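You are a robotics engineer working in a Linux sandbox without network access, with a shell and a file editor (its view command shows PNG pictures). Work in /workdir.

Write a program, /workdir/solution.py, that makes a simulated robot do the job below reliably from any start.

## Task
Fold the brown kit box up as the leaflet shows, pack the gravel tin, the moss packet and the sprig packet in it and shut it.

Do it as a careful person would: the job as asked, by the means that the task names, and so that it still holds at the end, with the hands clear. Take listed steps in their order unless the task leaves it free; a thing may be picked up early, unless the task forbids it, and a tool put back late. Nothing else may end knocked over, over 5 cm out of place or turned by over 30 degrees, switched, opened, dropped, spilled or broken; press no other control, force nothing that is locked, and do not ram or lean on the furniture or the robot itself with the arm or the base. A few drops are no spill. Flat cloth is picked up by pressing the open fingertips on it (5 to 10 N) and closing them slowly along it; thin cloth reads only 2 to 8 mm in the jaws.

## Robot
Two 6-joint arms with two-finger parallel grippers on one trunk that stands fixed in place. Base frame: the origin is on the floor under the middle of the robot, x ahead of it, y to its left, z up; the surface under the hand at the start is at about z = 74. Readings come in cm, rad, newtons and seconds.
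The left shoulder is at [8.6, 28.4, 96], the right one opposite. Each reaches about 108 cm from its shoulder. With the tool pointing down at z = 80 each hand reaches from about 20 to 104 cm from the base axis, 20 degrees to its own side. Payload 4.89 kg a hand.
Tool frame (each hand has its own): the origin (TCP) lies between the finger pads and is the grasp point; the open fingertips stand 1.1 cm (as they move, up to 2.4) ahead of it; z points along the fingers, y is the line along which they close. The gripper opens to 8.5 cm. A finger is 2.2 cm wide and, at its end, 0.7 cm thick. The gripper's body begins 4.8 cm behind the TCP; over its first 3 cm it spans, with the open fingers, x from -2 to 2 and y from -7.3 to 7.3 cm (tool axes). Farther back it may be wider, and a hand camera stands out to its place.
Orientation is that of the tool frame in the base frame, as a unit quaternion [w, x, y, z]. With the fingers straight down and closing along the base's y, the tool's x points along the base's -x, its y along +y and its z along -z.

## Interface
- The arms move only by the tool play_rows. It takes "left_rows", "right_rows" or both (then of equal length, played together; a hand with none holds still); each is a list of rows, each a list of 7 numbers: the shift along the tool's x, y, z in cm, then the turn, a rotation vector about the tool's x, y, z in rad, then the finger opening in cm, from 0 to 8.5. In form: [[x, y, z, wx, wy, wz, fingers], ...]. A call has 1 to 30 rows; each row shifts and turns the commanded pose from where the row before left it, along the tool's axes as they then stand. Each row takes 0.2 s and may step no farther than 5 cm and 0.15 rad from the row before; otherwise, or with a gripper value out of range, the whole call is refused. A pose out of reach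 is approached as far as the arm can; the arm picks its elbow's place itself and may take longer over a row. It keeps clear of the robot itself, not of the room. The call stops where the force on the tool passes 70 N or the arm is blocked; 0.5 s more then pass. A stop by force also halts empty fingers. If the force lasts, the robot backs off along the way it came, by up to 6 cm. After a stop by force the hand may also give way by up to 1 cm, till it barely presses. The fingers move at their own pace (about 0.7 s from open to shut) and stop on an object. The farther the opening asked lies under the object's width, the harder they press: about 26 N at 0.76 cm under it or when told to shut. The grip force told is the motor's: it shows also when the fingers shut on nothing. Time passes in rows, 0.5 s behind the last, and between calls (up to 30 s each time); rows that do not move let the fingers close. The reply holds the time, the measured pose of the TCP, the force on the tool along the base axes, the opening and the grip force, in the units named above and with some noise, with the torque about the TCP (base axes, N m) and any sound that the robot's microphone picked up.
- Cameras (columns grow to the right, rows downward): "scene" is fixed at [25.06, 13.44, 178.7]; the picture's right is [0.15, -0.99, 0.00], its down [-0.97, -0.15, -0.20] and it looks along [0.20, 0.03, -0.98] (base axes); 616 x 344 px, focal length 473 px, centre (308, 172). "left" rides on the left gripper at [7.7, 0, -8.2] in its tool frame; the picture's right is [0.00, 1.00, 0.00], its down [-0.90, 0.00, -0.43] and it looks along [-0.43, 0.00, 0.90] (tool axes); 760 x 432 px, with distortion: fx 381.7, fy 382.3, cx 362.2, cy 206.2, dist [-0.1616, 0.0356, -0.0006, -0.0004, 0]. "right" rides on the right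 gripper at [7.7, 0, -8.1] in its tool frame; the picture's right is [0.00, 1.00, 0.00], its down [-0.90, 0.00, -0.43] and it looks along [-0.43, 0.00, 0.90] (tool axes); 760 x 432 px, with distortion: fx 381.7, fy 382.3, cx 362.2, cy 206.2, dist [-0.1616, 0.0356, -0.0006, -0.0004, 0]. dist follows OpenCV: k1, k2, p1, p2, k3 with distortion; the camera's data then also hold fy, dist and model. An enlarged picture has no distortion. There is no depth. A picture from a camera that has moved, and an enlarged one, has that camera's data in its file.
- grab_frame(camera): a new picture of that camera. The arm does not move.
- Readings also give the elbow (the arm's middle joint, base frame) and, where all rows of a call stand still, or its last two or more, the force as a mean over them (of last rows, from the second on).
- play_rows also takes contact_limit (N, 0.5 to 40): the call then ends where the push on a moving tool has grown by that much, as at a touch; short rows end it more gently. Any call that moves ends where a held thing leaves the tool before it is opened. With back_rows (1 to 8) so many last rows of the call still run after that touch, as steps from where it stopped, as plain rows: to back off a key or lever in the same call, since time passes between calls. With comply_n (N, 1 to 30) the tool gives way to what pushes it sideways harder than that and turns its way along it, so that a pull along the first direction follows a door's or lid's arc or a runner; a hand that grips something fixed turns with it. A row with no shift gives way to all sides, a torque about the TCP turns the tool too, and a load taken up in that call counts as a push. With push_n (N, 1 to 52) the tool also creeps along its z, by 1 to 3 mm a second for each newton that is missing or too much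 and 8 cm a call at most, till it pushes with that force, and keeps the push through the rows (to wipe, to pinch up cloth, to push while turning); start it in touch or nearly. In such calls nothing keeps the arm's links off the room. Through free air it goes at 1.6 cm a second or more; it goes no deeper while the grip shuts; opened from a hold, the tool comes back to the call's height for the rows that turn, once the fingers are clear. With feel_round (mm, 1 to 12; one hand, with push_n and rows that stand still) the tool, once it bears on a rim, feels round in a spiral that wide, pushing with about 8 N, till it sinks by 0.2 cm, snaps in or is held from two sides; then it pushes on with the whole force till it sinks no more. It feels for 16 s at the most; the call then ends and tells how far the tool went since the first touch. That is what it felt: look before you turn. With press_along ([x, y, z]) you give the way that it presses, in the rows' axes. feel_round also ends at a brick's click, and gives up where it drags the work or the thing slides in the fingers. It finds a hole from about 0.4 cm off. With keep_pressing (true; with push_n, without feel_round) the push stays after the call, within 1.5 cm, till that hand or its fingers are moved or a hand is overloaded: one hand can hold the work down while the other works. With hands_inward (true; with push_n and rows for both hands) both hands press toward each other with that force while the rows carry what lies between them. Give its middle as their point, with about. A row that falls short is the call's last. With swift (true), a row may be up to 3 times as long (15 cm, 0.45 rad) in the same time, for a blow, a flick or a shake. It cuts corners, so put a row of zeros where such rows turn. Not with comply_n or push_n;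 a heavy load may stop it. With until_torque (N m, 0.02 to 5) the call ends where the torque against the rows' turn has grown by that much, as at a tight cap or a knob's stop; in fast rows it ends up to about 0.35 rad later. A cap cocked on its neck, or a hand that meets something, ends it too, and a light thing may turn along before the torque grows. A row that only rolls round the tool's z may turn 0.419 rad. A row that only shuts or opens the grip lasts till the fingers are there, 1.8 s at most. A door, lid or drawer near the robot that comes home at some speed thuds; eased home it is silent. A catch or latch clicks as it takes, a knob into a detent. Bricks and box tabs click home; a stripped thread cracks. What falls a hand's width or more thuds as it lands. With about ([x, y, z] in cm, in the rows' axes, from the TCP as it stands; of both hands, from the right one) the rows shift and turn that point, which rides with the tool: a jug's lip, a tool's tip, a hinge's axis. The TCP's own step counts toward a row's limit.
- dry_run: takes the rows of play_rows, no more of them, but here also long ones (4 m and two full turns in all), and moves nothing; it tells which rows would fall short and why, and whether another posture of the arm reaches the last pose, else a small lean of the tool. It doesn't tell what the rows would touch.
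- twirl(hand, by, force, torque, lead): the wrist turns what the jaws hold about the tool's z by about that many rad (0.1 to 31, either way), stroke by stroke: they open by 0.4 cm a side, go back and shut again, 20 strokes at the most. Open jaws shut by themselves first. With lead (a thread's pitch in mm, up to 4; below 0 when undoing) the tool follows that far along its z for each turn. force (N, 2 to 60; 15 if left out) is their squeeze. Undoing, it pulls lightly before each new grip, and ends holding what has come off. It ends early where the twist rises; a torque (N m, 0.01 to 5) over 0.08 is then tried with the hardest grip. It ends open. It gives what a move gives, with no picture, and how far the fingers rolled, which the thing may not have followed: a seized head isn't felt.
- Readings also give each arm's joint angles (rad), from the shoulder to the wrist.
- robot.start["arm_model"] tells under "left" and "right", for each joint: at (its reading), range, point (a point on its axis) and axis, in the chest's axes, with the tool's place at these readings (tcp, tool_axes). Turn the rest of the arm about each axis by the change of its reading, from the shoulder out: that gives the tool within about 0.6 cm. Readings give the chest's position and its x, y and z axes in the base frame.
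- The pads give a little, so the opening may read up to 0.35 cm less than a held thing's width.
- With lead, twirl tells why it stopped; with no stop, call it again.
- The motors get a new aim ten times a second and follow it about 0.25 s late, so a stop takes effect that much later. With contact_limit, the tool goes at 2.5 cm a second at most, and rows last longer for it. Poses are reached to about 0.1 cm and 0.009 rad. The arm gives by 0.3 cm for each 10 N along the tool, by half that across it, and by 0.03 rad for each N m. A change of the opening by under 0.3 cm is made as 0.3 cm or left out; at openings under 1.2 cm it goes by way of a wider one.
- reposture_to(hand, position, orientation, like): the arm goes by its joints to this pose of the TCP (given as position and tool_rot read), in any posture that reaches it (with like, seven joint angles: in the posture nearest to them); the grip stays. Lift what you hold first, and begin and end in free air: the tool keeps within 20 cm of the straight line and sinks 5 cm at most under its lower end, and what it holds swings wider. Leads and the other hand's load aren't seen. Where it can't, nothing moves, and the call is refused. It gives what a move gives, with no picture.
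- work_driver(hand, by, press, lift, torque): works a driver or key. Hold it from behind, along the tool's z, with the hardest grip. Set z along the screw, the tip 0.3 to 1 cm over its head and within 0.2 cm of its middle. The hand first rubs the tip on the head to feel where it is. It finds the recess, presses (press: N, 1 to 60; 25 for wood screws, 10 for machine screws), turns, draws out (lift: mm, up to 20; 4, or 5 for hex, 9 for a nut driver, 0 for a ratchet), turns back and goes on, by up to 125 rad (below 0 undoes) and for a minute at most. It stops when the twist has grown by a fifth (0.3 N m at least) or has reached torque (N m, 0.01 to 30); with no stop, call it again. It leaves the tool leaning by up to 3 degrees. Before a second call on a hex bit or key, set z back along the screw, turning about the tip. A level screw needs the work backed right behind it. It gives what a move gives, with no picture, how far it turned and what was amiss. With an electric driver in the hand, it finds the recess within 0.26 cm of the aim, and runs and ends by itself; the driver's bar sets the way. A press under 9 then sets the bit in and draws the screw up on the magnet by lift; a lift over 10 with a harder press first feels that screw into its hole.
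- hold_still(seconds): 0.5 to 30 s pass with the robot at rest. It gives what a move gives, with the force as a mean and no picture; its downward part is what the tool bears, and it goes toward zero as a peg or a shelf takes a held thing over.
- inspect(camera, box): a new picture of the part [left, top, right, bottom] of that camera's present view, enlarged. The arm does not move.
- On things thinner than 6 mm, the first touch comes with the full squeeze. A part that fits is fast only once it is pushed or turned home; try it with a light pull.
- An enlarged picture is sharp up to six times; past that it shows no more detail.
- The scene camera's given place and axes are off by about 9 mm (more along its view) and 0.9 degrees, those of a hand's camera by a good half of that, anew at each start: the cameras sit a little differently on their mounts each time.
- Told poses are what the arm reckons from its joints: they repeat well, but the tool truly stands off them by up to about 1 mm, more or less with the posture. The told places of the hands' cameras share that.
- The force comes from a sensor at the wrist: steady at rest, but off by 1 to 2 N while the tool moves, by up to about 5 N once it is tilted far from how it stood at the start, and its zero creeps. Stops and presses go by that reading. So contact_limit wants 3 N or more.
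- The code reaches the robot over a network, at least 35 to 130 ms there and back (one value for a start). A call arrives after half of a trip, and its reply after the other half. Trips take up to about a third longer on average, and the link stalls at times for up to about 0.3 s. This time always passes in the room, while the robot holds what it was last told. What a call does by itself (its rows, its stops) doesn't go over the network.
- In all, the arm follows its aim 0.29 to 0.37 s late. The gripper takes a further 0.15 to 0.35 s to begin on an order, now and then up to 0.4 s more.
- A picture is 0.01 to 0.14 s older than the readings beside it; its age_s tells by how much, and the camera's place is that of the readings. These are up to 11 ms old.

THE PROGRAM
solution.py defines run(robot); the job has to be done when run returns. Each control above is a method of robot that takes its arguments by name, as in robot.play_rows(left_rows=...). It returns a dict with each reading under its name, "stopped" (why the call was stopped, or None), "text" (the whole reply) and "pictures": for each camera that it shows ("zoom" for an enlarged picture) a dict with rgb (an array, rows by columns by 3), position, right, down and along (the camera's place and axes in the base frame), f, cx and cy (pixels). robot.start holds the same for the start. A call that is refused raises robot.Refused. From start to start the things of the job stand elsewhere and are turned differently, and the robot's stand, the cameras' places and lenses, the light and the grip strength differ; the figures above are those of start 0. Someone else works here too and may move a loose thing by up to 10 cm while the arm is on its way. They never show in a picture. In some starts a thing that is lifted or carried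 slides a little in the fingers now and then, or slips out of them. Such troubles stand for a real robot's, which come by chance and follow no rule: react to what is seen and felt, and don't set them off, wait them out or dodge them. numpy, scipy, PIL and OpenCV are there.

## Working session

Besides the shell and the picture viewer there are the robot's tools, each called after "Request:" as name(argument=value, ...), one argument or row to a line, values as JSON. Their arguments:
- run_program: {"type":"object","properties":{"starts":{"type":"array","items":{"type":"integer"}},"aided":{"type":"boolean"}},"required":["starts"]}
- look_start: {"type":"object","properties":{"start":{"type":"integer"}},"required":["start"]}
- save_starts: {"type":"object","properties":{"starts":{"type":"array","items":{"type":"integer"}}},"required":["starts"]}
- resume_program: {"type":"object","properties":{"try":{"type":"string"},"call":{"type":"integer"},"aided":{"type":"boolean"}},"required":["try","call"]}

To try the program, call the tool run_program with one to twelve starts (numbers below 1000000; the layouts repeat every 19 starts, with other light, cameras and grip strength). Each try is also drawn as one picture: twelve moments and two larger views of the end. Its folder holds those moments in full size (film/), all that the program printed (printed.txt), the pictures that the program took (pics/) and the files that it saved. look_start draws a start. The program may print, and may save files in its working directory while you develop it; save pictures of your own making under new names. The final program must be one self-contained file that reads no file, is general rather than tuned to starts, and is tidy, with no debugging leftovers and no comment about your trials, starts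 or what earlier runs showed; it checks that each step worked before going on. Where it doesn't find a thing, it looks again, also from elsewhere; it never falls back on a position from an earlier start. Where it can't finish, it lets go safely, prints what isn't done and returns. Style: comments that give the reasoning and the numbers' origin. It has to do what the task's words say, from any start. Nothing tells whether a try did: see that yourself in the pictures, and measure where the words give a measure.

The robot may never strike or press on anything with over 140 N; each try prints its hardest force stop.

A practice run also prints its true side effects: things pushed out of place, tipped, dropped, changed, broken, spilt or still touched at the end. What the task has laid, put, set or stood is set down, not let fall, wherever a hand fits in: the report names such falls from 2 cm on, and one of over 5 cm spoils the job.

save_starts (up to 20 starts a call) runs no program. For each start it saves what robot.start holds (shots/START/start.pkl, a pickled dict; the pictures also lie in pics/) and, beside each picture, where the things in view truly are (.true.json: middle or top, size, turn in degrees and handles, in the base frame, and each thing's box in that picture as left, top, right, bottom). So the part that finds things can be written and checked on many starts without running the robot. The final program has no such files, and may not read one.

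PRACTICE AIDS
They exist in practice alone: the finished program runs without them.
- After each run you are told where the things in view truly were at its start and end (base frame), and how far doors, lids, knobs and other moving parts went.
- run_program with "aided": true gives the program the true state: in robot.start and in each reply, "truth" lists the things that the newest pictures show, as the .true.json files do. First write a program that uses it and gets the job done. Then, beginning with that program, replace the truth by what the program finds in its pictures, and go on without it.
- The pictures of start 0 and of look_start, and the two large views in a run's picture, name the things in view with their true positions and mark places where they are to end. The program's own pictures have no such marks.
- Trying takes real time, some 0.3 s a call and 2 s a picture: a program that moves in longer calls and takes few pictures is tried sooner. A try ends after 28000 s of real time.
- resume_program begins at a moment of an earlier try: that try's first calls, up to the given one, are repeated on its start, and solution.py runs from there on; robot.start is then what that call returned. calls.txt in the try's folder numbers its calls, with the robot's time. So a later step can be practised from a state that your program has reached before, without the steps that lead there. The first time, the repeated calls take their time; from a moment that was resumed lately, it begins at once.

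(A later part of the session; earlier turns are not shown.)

View /workdir/pics/m.png

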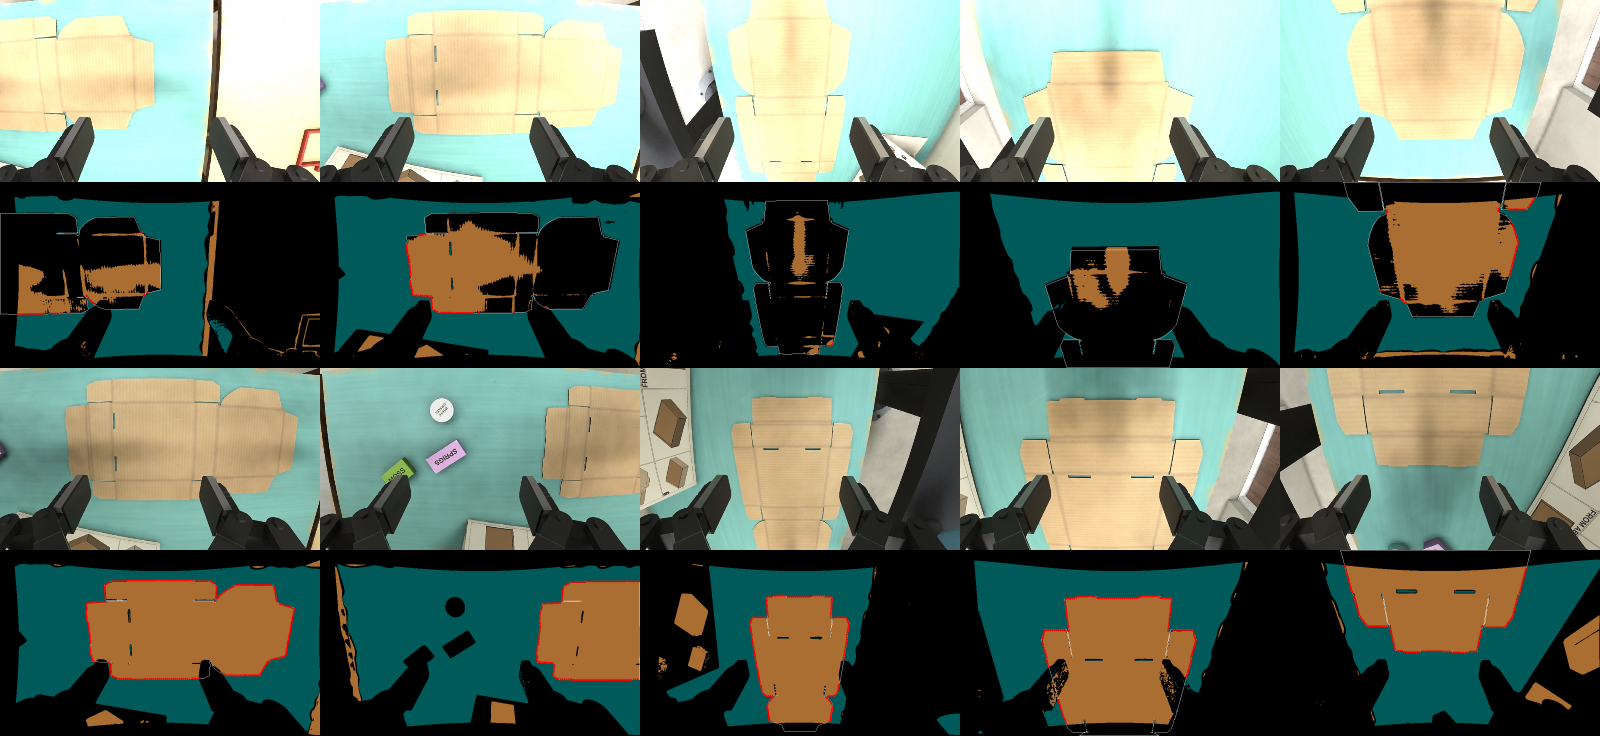

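Request:
save_starts(
  starts=[1000,1001,1002,1003,1004,1005,1006,1007,1008,1009,1010,1011,1012,1013,1014,1015,1016,1017,1018,35],
)

```text
shots/1000: start.pkl, pics/000_scene.true.json, pics/000_right.true.json, pics/000_left.true.json
shots/1001: start.pkl, pics/000_scene.true.json, pics/000_right.true.json, pics/000_left.true.json
shots/1002: start.pkl, pics/000_scene.true.json, pics/000_right.true.json, pics/000_left.true.json
shots/1003: start.pkl, pics/000_scene.true.json, pics/000_right.true.json, pics/000_left.true.json
shots/1004: start.pkl, pics/000_scene.true.json, pics/000_right.true.json, pics/000_left.true.json
shots/1005: start.pkl, pics/000_scene.true.json, pics/000_right.true.json, pics/000_left.true.json
shots/1006: start.pkl, pics/000_scene.true.json, pics/000_right.true.json, pics/000_left.true.json
shots/1007: start.pkl, pics/000_scene.true.json, pics/000_right.true.json, pics/000_left.true.json
shots/1008: start.pkl, pics/000_scene.true.json, pics/000_right.true.json, pics/000_left.true.json
shots/1009: start.pkl, pics/000_scene.true.json, pics/000_right.true.json, pics/000_left.true.json
shots/1010: start.pkl, pics/000_scene.true.json, pics/000_right.true.json, pics/000_left.true.json
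shots/1011: start.pkl, pics/000_scene.true.json, pics/000_right.true.json, pics/000_left.true.json
shots/1012: start.pkl, pics/000_scene.true.json, pics/000_right.true.json, pics/000_left.true.json
shots/1013: start.pkl, pics/000_scene.true.json, pics/000_right.true.json, pics/000_left.true.json
shots/1014: start.pkl, pics/000_scene.true.json, pics/000_right.true.json, pics/000_left.true.json
shots/1015: start.pkl, pics/000_scene.true.json, pics/000_right.true.json, pics/000_left.true.json
shots/1016: start.pkl, pics/000_scene.true.json, pics/000_right.true.json, pics/000_left.true.json
shots/1017: start.pkl, pics/000_scene.true.json, pics/000_right.true.json, pics/000_left.true.json
shots/1018: start.pkl, pics/000_scene.true.json, pics/000_right.true.json, pics/000_left.true.json
shots/35: start.pkl, pics/000_scene.true.json, pics/000_right.true.json, pics/000_left.true.json
```

Request:
save_starts(
  starts=[1019,1020,1021,1022,1023,1024,1025,1026,1027,1028,1029,1030,1031,1032,1033,1034,1035,1036,1037,1038],
)

```text
shots/1019: start.pkl, pics/000_scene.true.json, pics/000_right.true.json, pics/000_left.true.json
shots/1020: start.pkl, pics/000_scene.true.json, pics/000_right.true.json, pics/000_left.true.json
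shots/1021: start.pkl, pics/000_scene.true.json, pics/000_right.true.json, pics/000_left.true.json
shots/1022: start.pkl, pics/000_scene.true.json, pics/000_right.true.json, pics/000_left.true.json
shots/1023: start.pkl, pics/000_scene.true.json, pics/000_right.true.json, pics/000_left.true.json
shots/1024: start.pkl, pics/000_scene.true.json, pics/000_right.true.json, pics/000_left.true.json
shots/1025: start.pkl, pics/000_scene.true.json, pics/000_right.true.json, pics/000_left.true.json
shots/1026: start.pkl, pics/000_scene.true.json, pics/000_right.true.json, pics/000_left.true.json
shots/1027: start.pkl, pics/000_scene.true.json, pics/000_right.true.json, pics/000_left.true.json
shots/1028: start.pkl, pics/000_scene.true.json, pics/000_right.true.json, pics/000_left.true.json
shots/1029: start.pkl, pics/000_scene.true.json, pics/000_right.true.json, pics/000_left.true.json
shots/1030: start.pkl, pics/000_scene.true.json, pics/000_right.true.json, pics/000_left.true.json
shots/1031: start.pkl, pics/000_scene.true.json, pics/000_right.true.json, pics/000_left.true.json
shots/1032: start.pkl, pics/000_scene.true.json, pics/000_right.true.json, pics/000_left.true.json
shots/1033: start.pkl, pics/000_scene.true.json, pics/000_right.true.json, pics/000_left.true.json
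shots/1034: start.pkl, pics/000_scene.true.json, pics/000_right.true.json, pics/000_left.true.json
shots/1035: start.pkl, pics/000_scene.true.json, pics/000_right.true.json, pics/000_left.true.json
shots/1036: start.pkl, pics/000_scene.true.json, pics/000_right.true.json, pics/000_left.true.json
shots/1037: start.pkl, pics/000_scene.true.json, pics/000_right.true.json, pics/000_left.true.json
shots/1038: start.pkl, pics/000_scene.true.json, pics/000_right.true.json, pics/000_left.true.json
```

Request:
save_starts(
  starts=[1039,1040,1041,1042,1043,1044,1045,1046,1047,1048,1049,1050,1051,1052,1053,1054,1055,1056,1057,1058],
)

```text
shots/1039: start.pkl, pics/000_scene.true.json, pics/000_right.true.json, pics/000_left.true.json
shots/1040: start.pkl, pics/000_scene.true.json, pics/000_right.true.json, pics/000_left.true.json
shots/1041: start.pkl, pics/000_scene.true.json, pics/000_right.true.json, pics/000_left.true.json
shots/1042: start.pkl, pics/000_scene.true.json, pics/000_right.true.json, pics/000_left.true.json
shots/1043: start.pkl, pics/000_scene.true.json, pics/000_right.true.json, pics/000_left.true.json
shots/1044: start.pkl, pics/000_scene.true.json, pics/000_right.true.json, pics/000_left.true.json
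shots/1045: start.pkl, pics/000_scene.true.json, pics/000_right.true.json, pics/000_left.true.json
shots/1046: start.pkl, pics/000_scene.true.json, pics/000_right.true.json, pics/000_left.true.json
shots/1047: start.pkl, pics/000_scene.true.json, pics/000_right.true.json, pics/000_left.true.json
shots/1048: start.pkl, pics/000_scene.true.json, pics/000_right.true.json, pics/000_left.true.json
shots/1049: start.pkl, pics/000_scene.true.json, pics/000_right.true.json, pics/000_left.true.json
shots/1050: start.pkl, pics/000_scene.true.json, pics/000_right.true.json, pics/000_left.true.json
shots/1051: start.pkl, pics/000_scene.true.json, pics/000_right.true.json, pics/000_left.true.json
shots/1052: start.pkl, pics/000_scene.true.json, pics/000_right.true.json, pics/000_left.true.json
shots/1053: start.pkl, pics/000_scene.true.json, pics/000_right.true.json, pics/000_left.true.json
shots/1054: start.pkl, pics/000_scene.true.json, pics/000_right.true.json, pics/000_left.true.json
shots/1055: start.pkl, pics/000_scene.true.json, pics/000_right.true.json, pics/000_left.true.json
shots/1056: start.pkl, pics/000_scene.true.json, pics/000_right.true.json, pics/000_left.true.json
shots/1057: start.pkl, pics/000_scene.true.json, pics/000_right.true.json, pics/000_left.true.json
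shots/1058: start.pkl, pics/000_scene.true.json, pics/000_right.true.json, pics/000_left.true.json
```

Request:
save_starts(
  starts=[1059,1060,1061,1062,1063,1064,1065,1066,1067,1068,1069,1070,1071,1072,1073,1074,1075,1076,1077,1078],
)

```text
shots/1059: start.pkl, pics/000_scene.true.json, pics/000_right.true.json, pics/000_left.true.json
shots/1060: start.pkl, pics/000_scene.true.json, pics/000_right.true.json, pics/000_left.true.json
shots/1061: start.pkl, pics/000_scene.true.json, pics/000_right.true.json, pics/000_left.true.json
shots/1062: start.pkl, pics/000_scene.true.json, pics/000_right.true.json, pics/000_left.true.json
shots/1063: start.pkl, pics/000_scene.true.json, pics/000_right.true.json, pics/000_left.true.json
shots/1064: start.pkl, pics/000_scene.true.json, pics/000_right.true.json, pics/000_left.true.json
shots/1065: start.pkl, pics/000_scene.true.json, pics/000_right.true.json, pics/000_left.true.json
shots/1066: start.pkl, pics/000_scene.true.json, pics/000_right.true.json, pics/000_left.true.json
shots/1067: start.pkl, pics/000_scene.true.json, pics/000_right.true.json, pics/000_left.true.json
shots/1068: start.pkl, pics/000_scene.true.json, pics/000_right.true.json, pics/000_left.true.json
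shots/1069: start.pkl, pics/000_scene.true.json, pics/000_right.true.json, pics/000_left.true.json
shots/1070: start.pkl, pics/000_scene.true.json, pics/000_right.true.json, pics/000_left.true.json
shots/1071: start.pkl, pics/000_scene.true.json, pics/000_right.true.json, pics/000_left.true.json
shots/1072: start.pkl, pics/000_scene.true.json, pics/000_right.true.json, pics/000_left.true.json
shots/1073: start.pkl, pics/000_scene.true.json, pics/000_right.true.json, pics/000_left.true.json
shots/1074: start.pkl, pics/000_scene.true.json, pics/000_right.true.json, pics/000_left.true.json
shots/1075: start.pkl, pics/000_scene.true.json, pics/000_right.true.json, pics/000_left.true.json
shots/1076: start.pkl, pics/000_scene.true.json, pics/000_right.true.json, pics/000_left.true.json
shots/1077: start.pkl, pics/000_scene.true.json, pics/000_right.true.json, pics/000_left.true.json
shots/1078: start.pkl, pics/000_scene.true.json, pics/000_right.true.json, pics/000_left.true.json
```

Request:
save_starts(
  starts=[1079,1080,1081,1082,1083,1084,1085,1086,1087,1088,1089,1090,1091,1092,1093,1094,1095,1096,1097,1098],
)

```text
shots/1079: start.pkl, pics/000_scene.true.json, pics/000_right.true.json, pics/000_left.true.json
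shots/1080: start.pkl, pics/000_scene.true.json, pics/000_right.true.json, pics/000_left.true.json
shots/1081: start.pkl, pics/000_scene.true.json, pics/000_right.true.json, pics/000_left.true.json
shots/1082: start.pkl, pics/000_scene.true.json, pics/000_right.true.json, pics/000_left.true.json
shots/1083: start.pkl, pics/000_scene.true.json, pics/000_right.true.json, pics/000_left.true.json
shots/1084: start.pkl, pics/000_scene.true.json, pics/000_right.true.json, pics/000_left.true.json
shots/1085: start.pkl, pics/000_scene.true.json, pics/000_right.true.json, pics/000_left.true.json
shots/1086: start.pkl, pics/000_scene.true.json, pics/000_right.true.json, pics/000_left.true.json
shots/1087: start.pkl, pics/000_scene.true.json, pics/000_right.true.json, pics/000_left.true.json
shots/1088: start.pkl, pics/000_scene.true.json, pics/000_right.true.json, pics/000_left.true.json
shots/1089: start.pkl, pics/000_scene.true.json, pics/000_right.true.json, pics/000_left.true.json
shots/1090: start.pkl, pics/000_scene.true.json, pics/000_right.true.json, pics/000_left.true.json
shots/1091: start.pkl, pics/000_scene.true.json, pics/000_right.true.json, pics/000_left.true.json
shots/1092: start.pkl, pics/000_scene.true.json, pics/000_right.true.json, pics/000_left.true.json
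shots/1093: start.pkl, pics/000_scene.true.json, pics/000_right.true.json, pics/000_left.true.json
shots/1094: start.pkl, pics/000_scene.true.json, pics/000_right.true.json, pics/000_left.true.json
shots/1095: start.pkl, pics/000_scene.true.json, pics/000_right.true.json, pics/000_left.true.json
shots/1096: start.pkl, pics/000_scene.true.json, pics/000_right.true.json, pics/000_left.true.json
shots/1097: start.pkl, pics/000_scene.true.json, pics/000_right.true.json, pics/000_left.true.json
shots/1098: start.pkl, pics/000_scene.true.json, pics/000_right.true.json, pics/000_left.true.json
```

Request:
save_starts(
  starts=[1099,1100,1101,1102,1103,1104,1105,1106,1107,1108,1109,1110,1111,1112,1113,1114,1115,1116,1117,1118],
)

```text
shots/1099: start.pkl, pics/000_scene.true.json, pics/000_right.true.json, pics/000_left.true.json
shots/1100: start.pkl, pics/000_scene.true.json, pics/000_right.true.json, pics/000_left.true.json
shots/1101: start.pkl, pics/000_scene.true.json, pics/000_right.true.json, pics/000_left.true.json
shots/1102: start.pkl, pics/000_scene.true.json, pics/000_right.true.json, pics/000_left.true.json
shots/1103: start.pkl, pics/000_scene.true.json, pics/000_right.true.json, pics/000_left.true.json
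shots/1104: start.pkl, pics/000_scene.true.json, pics/000_right.true.json, pics/000_left.true.json
shots/1105: start.pkl, pics/000_scene.true.json, pics/000_right.true.json, pics/000_left.true.json
shots/1106: start.pkl, pics/000_scene.true.json, pics/000_right.true.json, pics/000_left.true.json
shots/1107: start.pkl, pics/000_scene.true.json, pics/000_right.true.json, pics/000_left.true.json
shots/1108: start.pkl, pics/000_scene.true.json, pics/000_right.true.json, pics/000_left.true.json
shots/1109: start.pkl, pics/000_scene.true.json, pics/000_right.true.json, pics/000_left.true.json
shots/1110: start.pkl, pics/000_scene.true.json, pics/000_right.true.json, pics/000_left.true.json
shots/1111: start.pkl, pics/000_scene.true.json, pics/000_right.true.json, pics/000_left.true.json
shots/1112: start.pkl, pics/000_scene.true.json, pics/000_right.true.json, pics/000_left.true.json
shots/1113: start.pkl, pics/000_scene.true.json, pics/000_right.true.json, pics/000_left.true.json
shots/1114: start.pkl, pics/000_scene.true.json, pics/000_right.true.json, pics/000_left.true.json
shots/1115: start.pkl, pics/000_scene.true.json, pics/000_right.true.json, pics/000_left.true.json
shots/1116: start.pkl, pics/000_scene.true.json, pics/000_right.true.json, pics/000_left.true.json
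shots/1117: start.pkl, pics/000_scene.true.json, pics/000_right.true.json, pics/000_left.true.json
shots/1118: start.pkl, pics/000_scene.true.json, pics/000_right.true.json, pics/000_left.true.json
```

Request:
save_starts(
  starts=[1119,1120,1121,1122,1123,1124,1125,1126,1127,1128,1129,1130,1131,1132,1133,1134,1135,1136,1137,1138],
)

```text
shots/1119: start.pkl, pics/000_scene.true.json, pics/000_right.true.json, pics/000_left.true.json
shots/1120: start.pkl, pics/000_scene.true.json, pics/000_right.true.json, pics/000_left.true.json
shots/1121: start.pkl, pics/000_scene.true.json, pics/000_right.true.json, pics/000_left.true.json
shots/1122: start.pkl, pics/000_scene.true.json, pics/000_right.true.json, pics/000_left.true.json
shots/1123: start.pkl, pics/000_scene.true.json, pics/000_right.true.json, pics/000_left.true.json
shots/1124: start.pkl, pics/000_scene.true.json, pics/000_right.true.json, pics/000_left.true.json
shots/1125: start.pkl, pics/000_scene.true.json, pics/000_right.true.json, pics/000_left.true.json
shots/1126: start.pkl, pics/000_scene.true.json, pics/000_right.true.json, pics/000_left.true.json
shots/1127: start.pkl, pics/000_scene.true.json, pics/000_right.true.json, pics/000_left.true.json
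shots/1128: start.pkl, pics/000_scene.true.json, pics/000_right.true.json, pics/000_left.true.json
shots/1129: start.pkl, pics/000_scene.true.json, pics/000_right.true.json, pics/000_left.true.json
shots/1130: start.pkl, pics/000_scene.true.json, pics/000_right.true.json, pics/000_left.true.json
shots/1131: start.pkl, pics/000_scene.true.json, pics/000_right.true.json, pics/000_left.true.json
shots/1132: start.pkl, pics/000_scene.true.json, pics/000_right.true.json, pics/000_left.true.json
shots/1133: start.pkl, pics/000_scene.true.json, pics/000_right.true.json, pics/000_left.true.json
shots/1134: start.pkl, pics/000_scene.true.json, pics/000_right.true.json, pics/000_left.true.json
shots/1135: start.pkl, pics/000_scene.true.json, pics/000_right.true.json, pics/000_left.true.json
shots/1136: start.pkl, pics/000_scene.true.json, pics/000_right.true.json, pics/000_left.true.json
shots/1137: start.pkl, pics/000_scene.true.json, pics/000_right.true.json, pics/000_left.true.json
shots/1138: start.pkl, pics/000_scene.true.json, pics/000_right.true.json, pics/000_left.true.json
```

Request:
save_starts(
  starts=[1139,1140,1141,1142,1143,1144,1145,1146,1147,1148,1149,1150,1151,1152,1153,1154,1155,1156,1157,1158],
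)

```text
shots/1139: start.pkl, pics/000_scene.true.json, pics/000_right.true.json, pics/000_left.true.json
shots/1140: start.pkl, pics/000_scene.true.json, pics/000_right.true.json, pics/000_left.true.json
shots/1141: start.pkl, pics/000_scene.true.json, pics/000_right.true.json, pics/000_left.true.json
shots/1142: start.pkl, pics/000_scene.true.json, pics/000_right.true.json, pics/000_left.true.json
shots/1143: start.pkl, pics/000_scene.true.json, pics/000_right.true.json, pics/000_left.true.json
shots/1144: start.pkl, pics/000_scene.true.json, pics/000_right.true.json, pics/000_left.true.json
shots/1145: start.pkl, pics/000_scene.true.json, pics/000_right.true.json, pics/000_left.true.json
shots/1146: start.pkl, pics/000_scene.true.json, pics/000_right.true.json, pics/000_left.true.json
shots/1147: start.pkl, pics/000_scene.true.json, pics/000_right.true.json, pics/000_left.true.json
shots/1148: start.pkl, pics/000_scene.true.json, pics/000_right.true.json, pics/000_left.true.json
shots/1149: start.pkl, pics/000_scene.true.json, pics/000_right.true.json, pics/000_left.true.json
shots/1150: start.pkl, pics/000_scene.true.json, pics/000_right.true.json, pics/000_left.true.json
shots/1151: start.pkl, pics/000_scene.true.json, pics/000_right.true.json, pics/000_left.true.json
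shots/1152: start.pkl, pics/000_scene.true.json, pics/000_right.true.json, pics/000_left.true.json
shots/1153: start.pkl, pics/000_scene.true.json, pics/000_right.true.json, pics/000_left.true.json
shots/1154: start.pkl, pics/000_scene.true.json, pics/000_right.true.json, pics/000_left.true.json
shots/1155: start.pkl, pics/000_scene.true.json, pics/000_right.true.json, pics/000_left.true.json
shots/1156: start.pkl, pics/000_scene.true.json, pics/000_right.true.json, pics/000_left.true.json
shots/1157: start.pkl, pics/000_scene.true.json, pics/000_right.true.json, pics/000_left.true.json
shots/1158: start.pkl, pics/000_scene.true.json, pics/000_right.true.json, pics/000_left.true.json
```

```bash
cd /workdir && ls && wc -l src/*.py && cat src/d_eyes.py
```

```text
dev
mk.py
mk.sh
pics
runs
shots
solution.py
src
start0
   97 src/a_head.py
  170 src/b_arms.py
   97 src/c_shapes.py
  182 src/d_eyes.py
  175 src/e_scene.py
  827 src/f_job.py
 1548 total
# ---------------------------------------------------------------- eyes

class View:
    """One picture of a hand's camera, freed of distortion and sorted into colours.

    Colours are told apart by log(R/G) and log(B/G), which shade leaves alone, and are taken
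    relative to the teal table top, which cancels the camera's colour cast.
    """

    SIZE = (960, 560)  # holds the whole picture once its barrel distortion is undone
    CARD_EDGE = 0.28  # half the way from the table's colour to the card's

    def __init__(self, picture, hand, mounts):
        self.hand, self.mounts = hand, mounts
        self.told_position = vec(*picture["position"])
        self.told_axes = np.column_stack([picture[key] for key in ("right", "down", "along")])
        self.focal, self.centre = picture["f"], np.array(self.SIZE) / 2
        lens = vec([picture["f"], 0, picture["cx"]],
                   [0, picture.get("fy", picture["f"]), picture["cy"]], [0, 0, 1])
        pinhole = vec([self.focal, 0, self.centre[0]], [0, self.focal, self.centre[1]], [0, 0, 1])
        maps = cv2.initUndistortRectifyMap(lens, vec(*picture.get("dist", [0] * 5)), None,
                                           pinhole, self.SIZE, cv2.CV_32FC1)
        smooth = cv2.GaussianBlur(np.asarray(picture["rgb"], np.float32), (0, 0), 0.9)
        red, green, blue = np.moveaxis(cv2.remap(smooth, *maps, cv2.INTER_LINEAR) + 4, 2, 0)
        u, v = np.log(red / green), np.log(blue / green)
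        lit = green > 28  # any darker, the grain drowns the colour
        table = lit & (u < -0.17) & (np.abs(v + 0.06) < 0.2)
        # With little table in view, its colour in plain white light stands in.
        table_u, table_v, table_green = ([np.median(part[table]) for part in (u, v, green)]
                                         if table.sum() > 2000 else (-0.35, -0.06, 150))
        u, v = u - table_u, v - table_v
        self.off_table = np.hypot(u, v).astype(np.float32)
        # Typical (u, v): card (0.53, -0.25), the moss packet (0.1, -0.8), the sprig packet
        # (0.56, 0.27), the tin's white lid (0.38, -0.05). Glare fades the packets toward white.
        card = lit & (u > 0.36) & (u < 0.8) & (v < -0.15) & (v > -0.55)
        moss = lit & (u < 0.3) & (v < -0.25)
        sprig = (green > 0.35 * table_green) & (u > 0.36) & (u < 0.9) & (v > 0.14)
        pale = (green > 0.7 * table_green) & (u > 0.23) & (u < 0.52) & (v > -0.3) & (v < 0.2)
        self.colour = {"table": lit & (self.off_table < 0.2), "card": card, "green": moss,
                       "pink": sprig, "white": pale & ~(card | moss | sprig)}

    def camera(self):
        """Where the camera truly is: its told pose, put right by the error of its mount."""
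        mount = self.mounts[self.hand]
        return (self.told_position + self.told_axes @ mount[:3],
                self.told_axes @ turn(mount[3:], 1))

    def project(self, points):
        """Pixels of points in the base frame; NaN for those beside or behind the camera."""
        position, axes = self.camera()
        local = (points - position) @ axes
        depth = np.where(local[..., 2:] > 1, local[..., 2:], np.nan)
        return self.centre + self.focal * local[..., :2] / depth

    def on_level(self, pixels, height):
        position, axes = self.camera()
        rays = np.insert((pixels - self.centre) / self.focal, 2, 1, axis=-1) @ axes.T
        return position + rays * (height - position[2]) / rays[..., 2:]

    @staticmethod
    def sample(image, pixels):
        pixels = np.nan_to_num(pixels, nan=-9).astype(np.float32)
        return cv2.remap(image.astype(np.float32), pixels, None, cv2.INTER_LINEAR)

    def hulls(self, solids):
        """All corners' pixels, and for each solid the indices of those round its outline."""
        pixels = self.project(np.concatenate(solids))
        hulls, first = [], 0
        for solid in solids:
            own = pixels[first:first + len(solid)].astype(np.float32)
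            if not np.isnan(own).any():
                hulls.append(first + cv2.convexHull(own, returnPoints=False).ravel())
            first += len(solid)
        return pixels, hulls

    def cover(self, solids):
        pixels, hulls = self.hulls(solids)
        mask = np.zeros(self.SIZE[::-1], np.uint8)
        for hull in hulls:
            cv2.fillConvexPoly(mask, np.int32(16 * pixels[hull]), 1, shift=4)
        return mask

    def count(self, cover, **weights):
        """The pixels of each named colour within `cover`, weighted and summed."""
        return sum(weight * cv2.countNonZero(cover & self.colour[colour].view(np.uint8))
                   for colour, weight in weights.items())

    def card_edges(self, solids, reach):
        """Pair the model's outline with the card's edge against the table, `reach` px around.

        Gives the two corners of each piece of outline and the edge's pixel. An edge against
        anything else, such as a finger or the floor, is left out.
        """
        pixels, hulls = self.hulls(solids)
        pieces = [(a, b, part) for hull in hulls for a, b in zip(hull, np.roll(hull, -1))
                  for length in [min(np.linalg.norm(pixels[b] - pixels[a]), 2000)]
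                  for part in np.arange(3, length - 2, 6) / length]
        if not pieces:
            return np.zeros(0, int), np.zeros(0, int), np.zeros((0, 2))
        a, b, part = map(np.array, zip(*pieces))
        along = pixels[b] - pixels[a]
        points = pixels[a] + part[:, None] * along
        outward = along[:, ::-1] * (1, -1) / np.linalg.norm(along, axis=1, keepdims=True)

        def across(image, offsets):
            return self.sample(image, points[:, None] + offsets[:, None] * outward[:, None])

        offsets = np.arange(-reach, reach + 1.0)
        level = across(self.off_table, offsets) - self.CARD_EDGE
        crossing = ((level[:, :-1] > 0) & (level[:, 1:] <= 0)
                    & (across(self.colour["card"], offsets[:-1] - 2.5) > 0.5)
                    & (across(self.colour["table"], offsets[1:] + 2.5) > 0.5))
        nearest = np.where(crossing, np.abs(offsets[:-1] + 0.5), np.inf).argmin(axis=1)
        in_the_open = across(self.cover(solids), vec(2, 5)).max(axis=1) < 0.5
        found = np.flatnonzero(crossing.any(axis=1) & in_the_open)
        inner, outer = level[found, nearest[found]], level[found, nearest[found] + 1]
        offset = offsets[nearest[found]] + inner / (inner - outer)
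        return a[found], b[found], points[found] + offset[:, None] * outward[found]

    def misses(self, solids, edges):
        """How many pixels each edge lies outside its piece of the outline."""
        a, b, seen = edges
        pixels = self.project(np.concatenate(solids))
        along, to_edge = pixels[b] - pixels[a], seen - pixels[a]
        return np.nan_to_num((to_edge[:, 0] * along[:, 1] - to_edge[:, 1] * along[:, 0])
                             / np.linalg.norm(along, axis=1))

    def patches(self, colour, height, least, most):
        """The middles of the patches of a colour that cover `least` to `most` cm2."""
        mask = cv2.morphologyEx(self.colour[colour].view(np.uint8), cv2.MORPH_CLOSE,
                                np.ones((5, 5)))
        for contour in cv2.findContours(mask, cv2.RETR_LIST, cv2.CHAIN_APPROX_SIMPLE)[0]:
            outline = self.on_level(contour[:, 0].astype(float), height)[:, :2]
            moments = cv2.moments(outline.astype(np.float32))
            if least < moments["m00"] < most:
                yield moments["m10"] / moments["m00"], moments["m01"] / moments["m00"]


def climb(score, guess, strides, halvings=4):
    """Step each value up and down while `score` grows, then halve the strides."""
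    best, top = vec(*guess), score(guess)
    for halving in range(halvings):
        steps = [sign * step / 2**halving for step in np.diag(strides) if step.any()
                 for sign in (1, -1)]
        for _ in range(12):
            before = top
            for step in steps:
                value = score(best + step)
                if value > top:
                    best, top = best + step, value
            if top == before:
                break
    return best, top


def overlap(views, solids, **weights):
    """The weighted pixels inside the model's outline, less those that show the table."""
    return sum(view.count(view.cover(solids), table=-1, **weights) for view in views)


def fit_edges(views, solids_of, guess, spread, reaches=(12, 6, 3, 3)):
    """Least squares of the outline's misses, with `spread` as the guess's uncertainty.

    Gives the values, their standard errors and each view's misses.
    """
    values = guess
    for reach in reaches:
        solids = solids_of(values)
        edges = [view.card_edges(solids, reach) for view in views]

        def misses(values):
            solids = solids_of(values)
            return [view.misses(solids, found) for view, found in zip(views, edges)]

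        fit = least_squares(lambda values: np.concatenate([*misses(values),
                                                           (values - guess) / spread]),
                            values, x_scale=spread, loss="cauchy", f_scale=reach / 3, max_nfev=12)
        values = fit.x
    errors = np.sqrt(np.diag(np.linalg.pinv(fit.jac.T @ fit.jac + np.diag(0.1 / spread**2))))
    return values, errors, misses(values)
```

```bash
cd /workdir && cat src/e_scene.py
```

```text
class Scene:
    """What is known of the table: the box's pose and creases, the items, the room there is."""

    def __init__(self):
        self.mounts = {hand: np.zeros(6) for hand in HANDS}  # shift in cm, turn in degrees
        self.table_z = 74.0  # as the robot's data sheet has it, until a finger has felt it
        self.box = None
        self.folds = {}
        self.items = {}
        self.near_edge = self.far_limit = None

    def solids(self, values, creases=()):
        """The box at the pose values[:3], with the rest as the angles of `creases`."""
        frame = Frame(*values[:3], self.table_z)
        return [frame.to_base(solid)
                for solid in box_solids({**self.folds, **dict(zip(creases, values[3:]))})]

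    def search_box(self, views, shapes=({},)):
        """Try the box at every heading on each large patch of card, folded in each of `shapes`."""
        def score(values):
            return overlap(views, self.solids(values), card=1)

        # The flat blank covers 1480 cm2 and the shut box 350; the arms may hide half of either.
        patches = [patch for view in views
                   for patch in view.patches("card", self.table_z, 150, 3000)]
        if not patches:
            raise Trouble("no brown card in sight")
        found = []
        for shape in shapes:
            self.folds.update(shape)
            middle = np.concatenate(box_solids(self.folds))[:, 1].mean()
            starts = [(x + middle * sin(yaw), y - middle * cos(yaw), yaw)
                      for x, y in patches for yaw in range(-180, 180, 30)]
            starts.sort(key=score, reverse=True)
            if self.box is not None:
                starts.insert(0, (self.box.x, self.box.y, self.box.yaw))
            found += [(*climb(score, start, (4, 4, 8)), shape) for start in starts[:6]]
        pose, _, shape = max(found, key=lambda entry: entry[1])
        self.box = Frame(*pose, self.table_z)
        self.folds.update(shape)

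    def misfit(self, views, solids):
        """Table seen inside the outline, and card 6 to 25 px outside it, per card inside it."""
        card = table = stray = 0
        for view in views:
            cover = view.cover(solids)
            near, far = (cv2.dilate(cover, np.ones((size, size))) for size in (13, 51))
            card += view.count(cover, card=1)
            table += view.count(cover, table=1)
            stray += view.count(far - near, card=1)
        return max(table, stray) / max(card, 1)

    def fit_box(self, views, creases=()):
        """Measure the box's pose, and the angles of `creases`; gives how far it has moved."""
        def solids_of(values):
            return self.solids(values, creases)

        expected = vec(self.box.x, self.box.y, self.box.yaw,
                       *(self.folds.get(name, 0) for name in creases))

        def score(values):
            # A panel hidden within the outline stays at the angle that is expected of it.
            return (overlap(views, solids_of(values), card=1)
                    - 2 * np.abs(values - expected)[3:].sum())

        guess = expected
        for index in range(3, len(guess)):
            guess = max([guess] + [np.where(np.arange(len(guess)) == index, angle, guess)
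                                   for angle in range(0, 121, 15)], key=score)
        guess, _ = climb(score, guess, (2, 2, 4) + (12,) * len(creases), halvings=3)
        values, errors, misses = fit_edges(views, solids_of, guess,
                                           vec(3, 3, 5, *[4] * len(creases)))
        # The fingers pass edges at 0.7 cm, so the fit has to be sure to a fifth of that. A wrong
        # fit leaves well over 7 % of the card unexplained, a right one only its blurred rim.
        close = np.abs(np.concatenate(misses)) < 2
        if (close.sum() < 25 or errors[:2].max() > 0.15 or errors[2] > 0.5
                or self.misfit(views, solids_of(values)) > 0.07):
            raise Trouble("the box is not seen where and as it should be")
        before, self.box = self.box, Frame(*values[:3], self.table_z)
        self.folds.update(zip(creases, values[3:]))
        return self.box.gap(before)

    def calibrate(self, views):
        """Fit both cameras' mounts, which are told only to about 0.5 cm and 0.5 degrees.

        Only the true mounts let all the views agree on one pose of the blank.
        """
        def solids_of(values):
            self.mounts.update(zip(HANDS, values[3:].reshape(2, 6)))
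            return self.solids(values)

        guess = vec(self.box.x, self.box.y, self.box.yaw, *np.zeros(12))
        values, _, misses = fit_edges(views, solids_of, guess, vec(3, 3, 5, *[0.5] * 12),
                                      reaches=(30, 20, 12, 6, 3, 3))
        if any(np.count_nonzero(np.abs(part) < 2) < 15 for part in misses):
            solids_of(guess)
            raise Trouble("the views of the blank disagree")
        self.box = Frame(*values[:3], self.table_z)

    def item_solids(self, name, values, margin=1.0):
        frame = Frame(*values, self.table_z)
        return [frame.to_base(item_solid(name) * (margin, margin, 1))]

    def find_item(self, views, name):
        """Find an item by its colour and outline; tells whether it is in sight."""
        length, width, colour, _ = ITEMS[name]
        own = {"white": 1, colour: 1}
        # Its own colour round it counts double against it. That rules out the corners and scraps
        # of the leaflet, which is as white as the tin.
        around = {"table": 1, "card": 1, "green": 1, "pink": 1, colour: -2}

        def score(values):
            return overlap(views, self.item_solids(name, values), card=-1, **own)

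        def clearness(values):
            """In the best view, the lesser of the right colours' shares inside and round it."""
            shares = [0]
            for view in views:
                inside = view.cover(self.item_solids(name, values))
                ring = view.cover(self.item_solids(name, values, 1.5)) & (1 - inside)
                area = cv2.countNonZero(inside)
                if area > 400 and ring.any() and view.count(inside, **{colour: 1}) > 0.1 * area:
                    shares.append(min(view.count(inside, **own) / area,
                                      view.count(ring, **around) / cv2.countNonZero(ring)))
            return max(shares)

        starts = [(x, y, yaw) for view in views
                  for x, y in view.patches(colour, self.table_z + ITEM_HEIGHT, 3, 80)
                  for yaw in ((0,) if length == width else (0, 45, 90, 135))]
        starts.sort(key=clearness, reverse=True)
        found = [climb(score, start, (1, 1, 0 if length == width else 16), halvings=5)[0]
                 for start in starts[:3]]
        best = max(found, key=clearness, default=None)
        if best is None or clearness(best) < 0.6:  # print and shaded sides take up to a third
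            return False
        self.items[name] = Frame(best[0], best[1], (best[2] + 90) % 180 - 90, self.table_z)
        for view in views:  # so that the glare on a packet is not taken for the tin
            view.colour["white"] &= view.cover([self.item_outline(name)]) == 0
        return True

    def find_items(self, views):
        """The items in sight. The tin, being merely white, is looked for last."""
        return [name for name in reversed(ITEMS) if self.find_item(views, name)]

    def item_outline(self, name):
        return self.items[name].to_base(item_solid(name))

    def clearance(self, points, name):
        """The least level distance of `points` from the box and the items other than `name`."""
        solids = (self.solids((self.box.x, self.box.y, self.box.yaw))[1:]
                  + [self.item_outline(other) for other in self.items if other != name])
        return min((-cv2.pointPolygonTest(outline, point[:2], True) for solid in solids
                    for outline in [cv2.convexHull(np.float32(solid[:, :2]))]
                    for point in points if point[2] < solid[:, 2].max()), default=np.inf)

    def measure_room(self, views):
        """The table's near edge, and the least x at which something stands behind the blank."""
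        xs, ys = np.arange(5, 75, 0.5), np.arange(-20, 62.0)
        grid = np.stack(np.broadcast_arrays(xs, ys[:, None], self.table_z), axis=-1)
        known = (self.solids((self.box.x, self.box.y, self.box.yaw))
                 + [self.item_outline(name) for name in self.items])
        table = free = False
        for view in views:
            pixels = view.project(grid)
            # The margin takes in the error of the cameras' mounts, about 1 cm on the table.
            things = cv2.dilate(view.cover(known), np.ones((17, 17)))
            table = table | (view.sample(view.colour["table"], pixels) > 0.5)
            free = free | table | (view.sample(things, pixels) > 0.5)
        # The arms hide the edge in many rows of the grid, which only ever makes it seem farther.
        self.near_edge = np.percentile(xs[table.argmax(axis=1)], 25)
        blocked = cv2.erode(np.uint8(~free), np.ones((3, 3))).astype(bool) & (xs > self.box.x)
        blocked[:, -1] = True
        self.far_limit = xs[blocked.argmax(axis=1)].min() - 0.5
```

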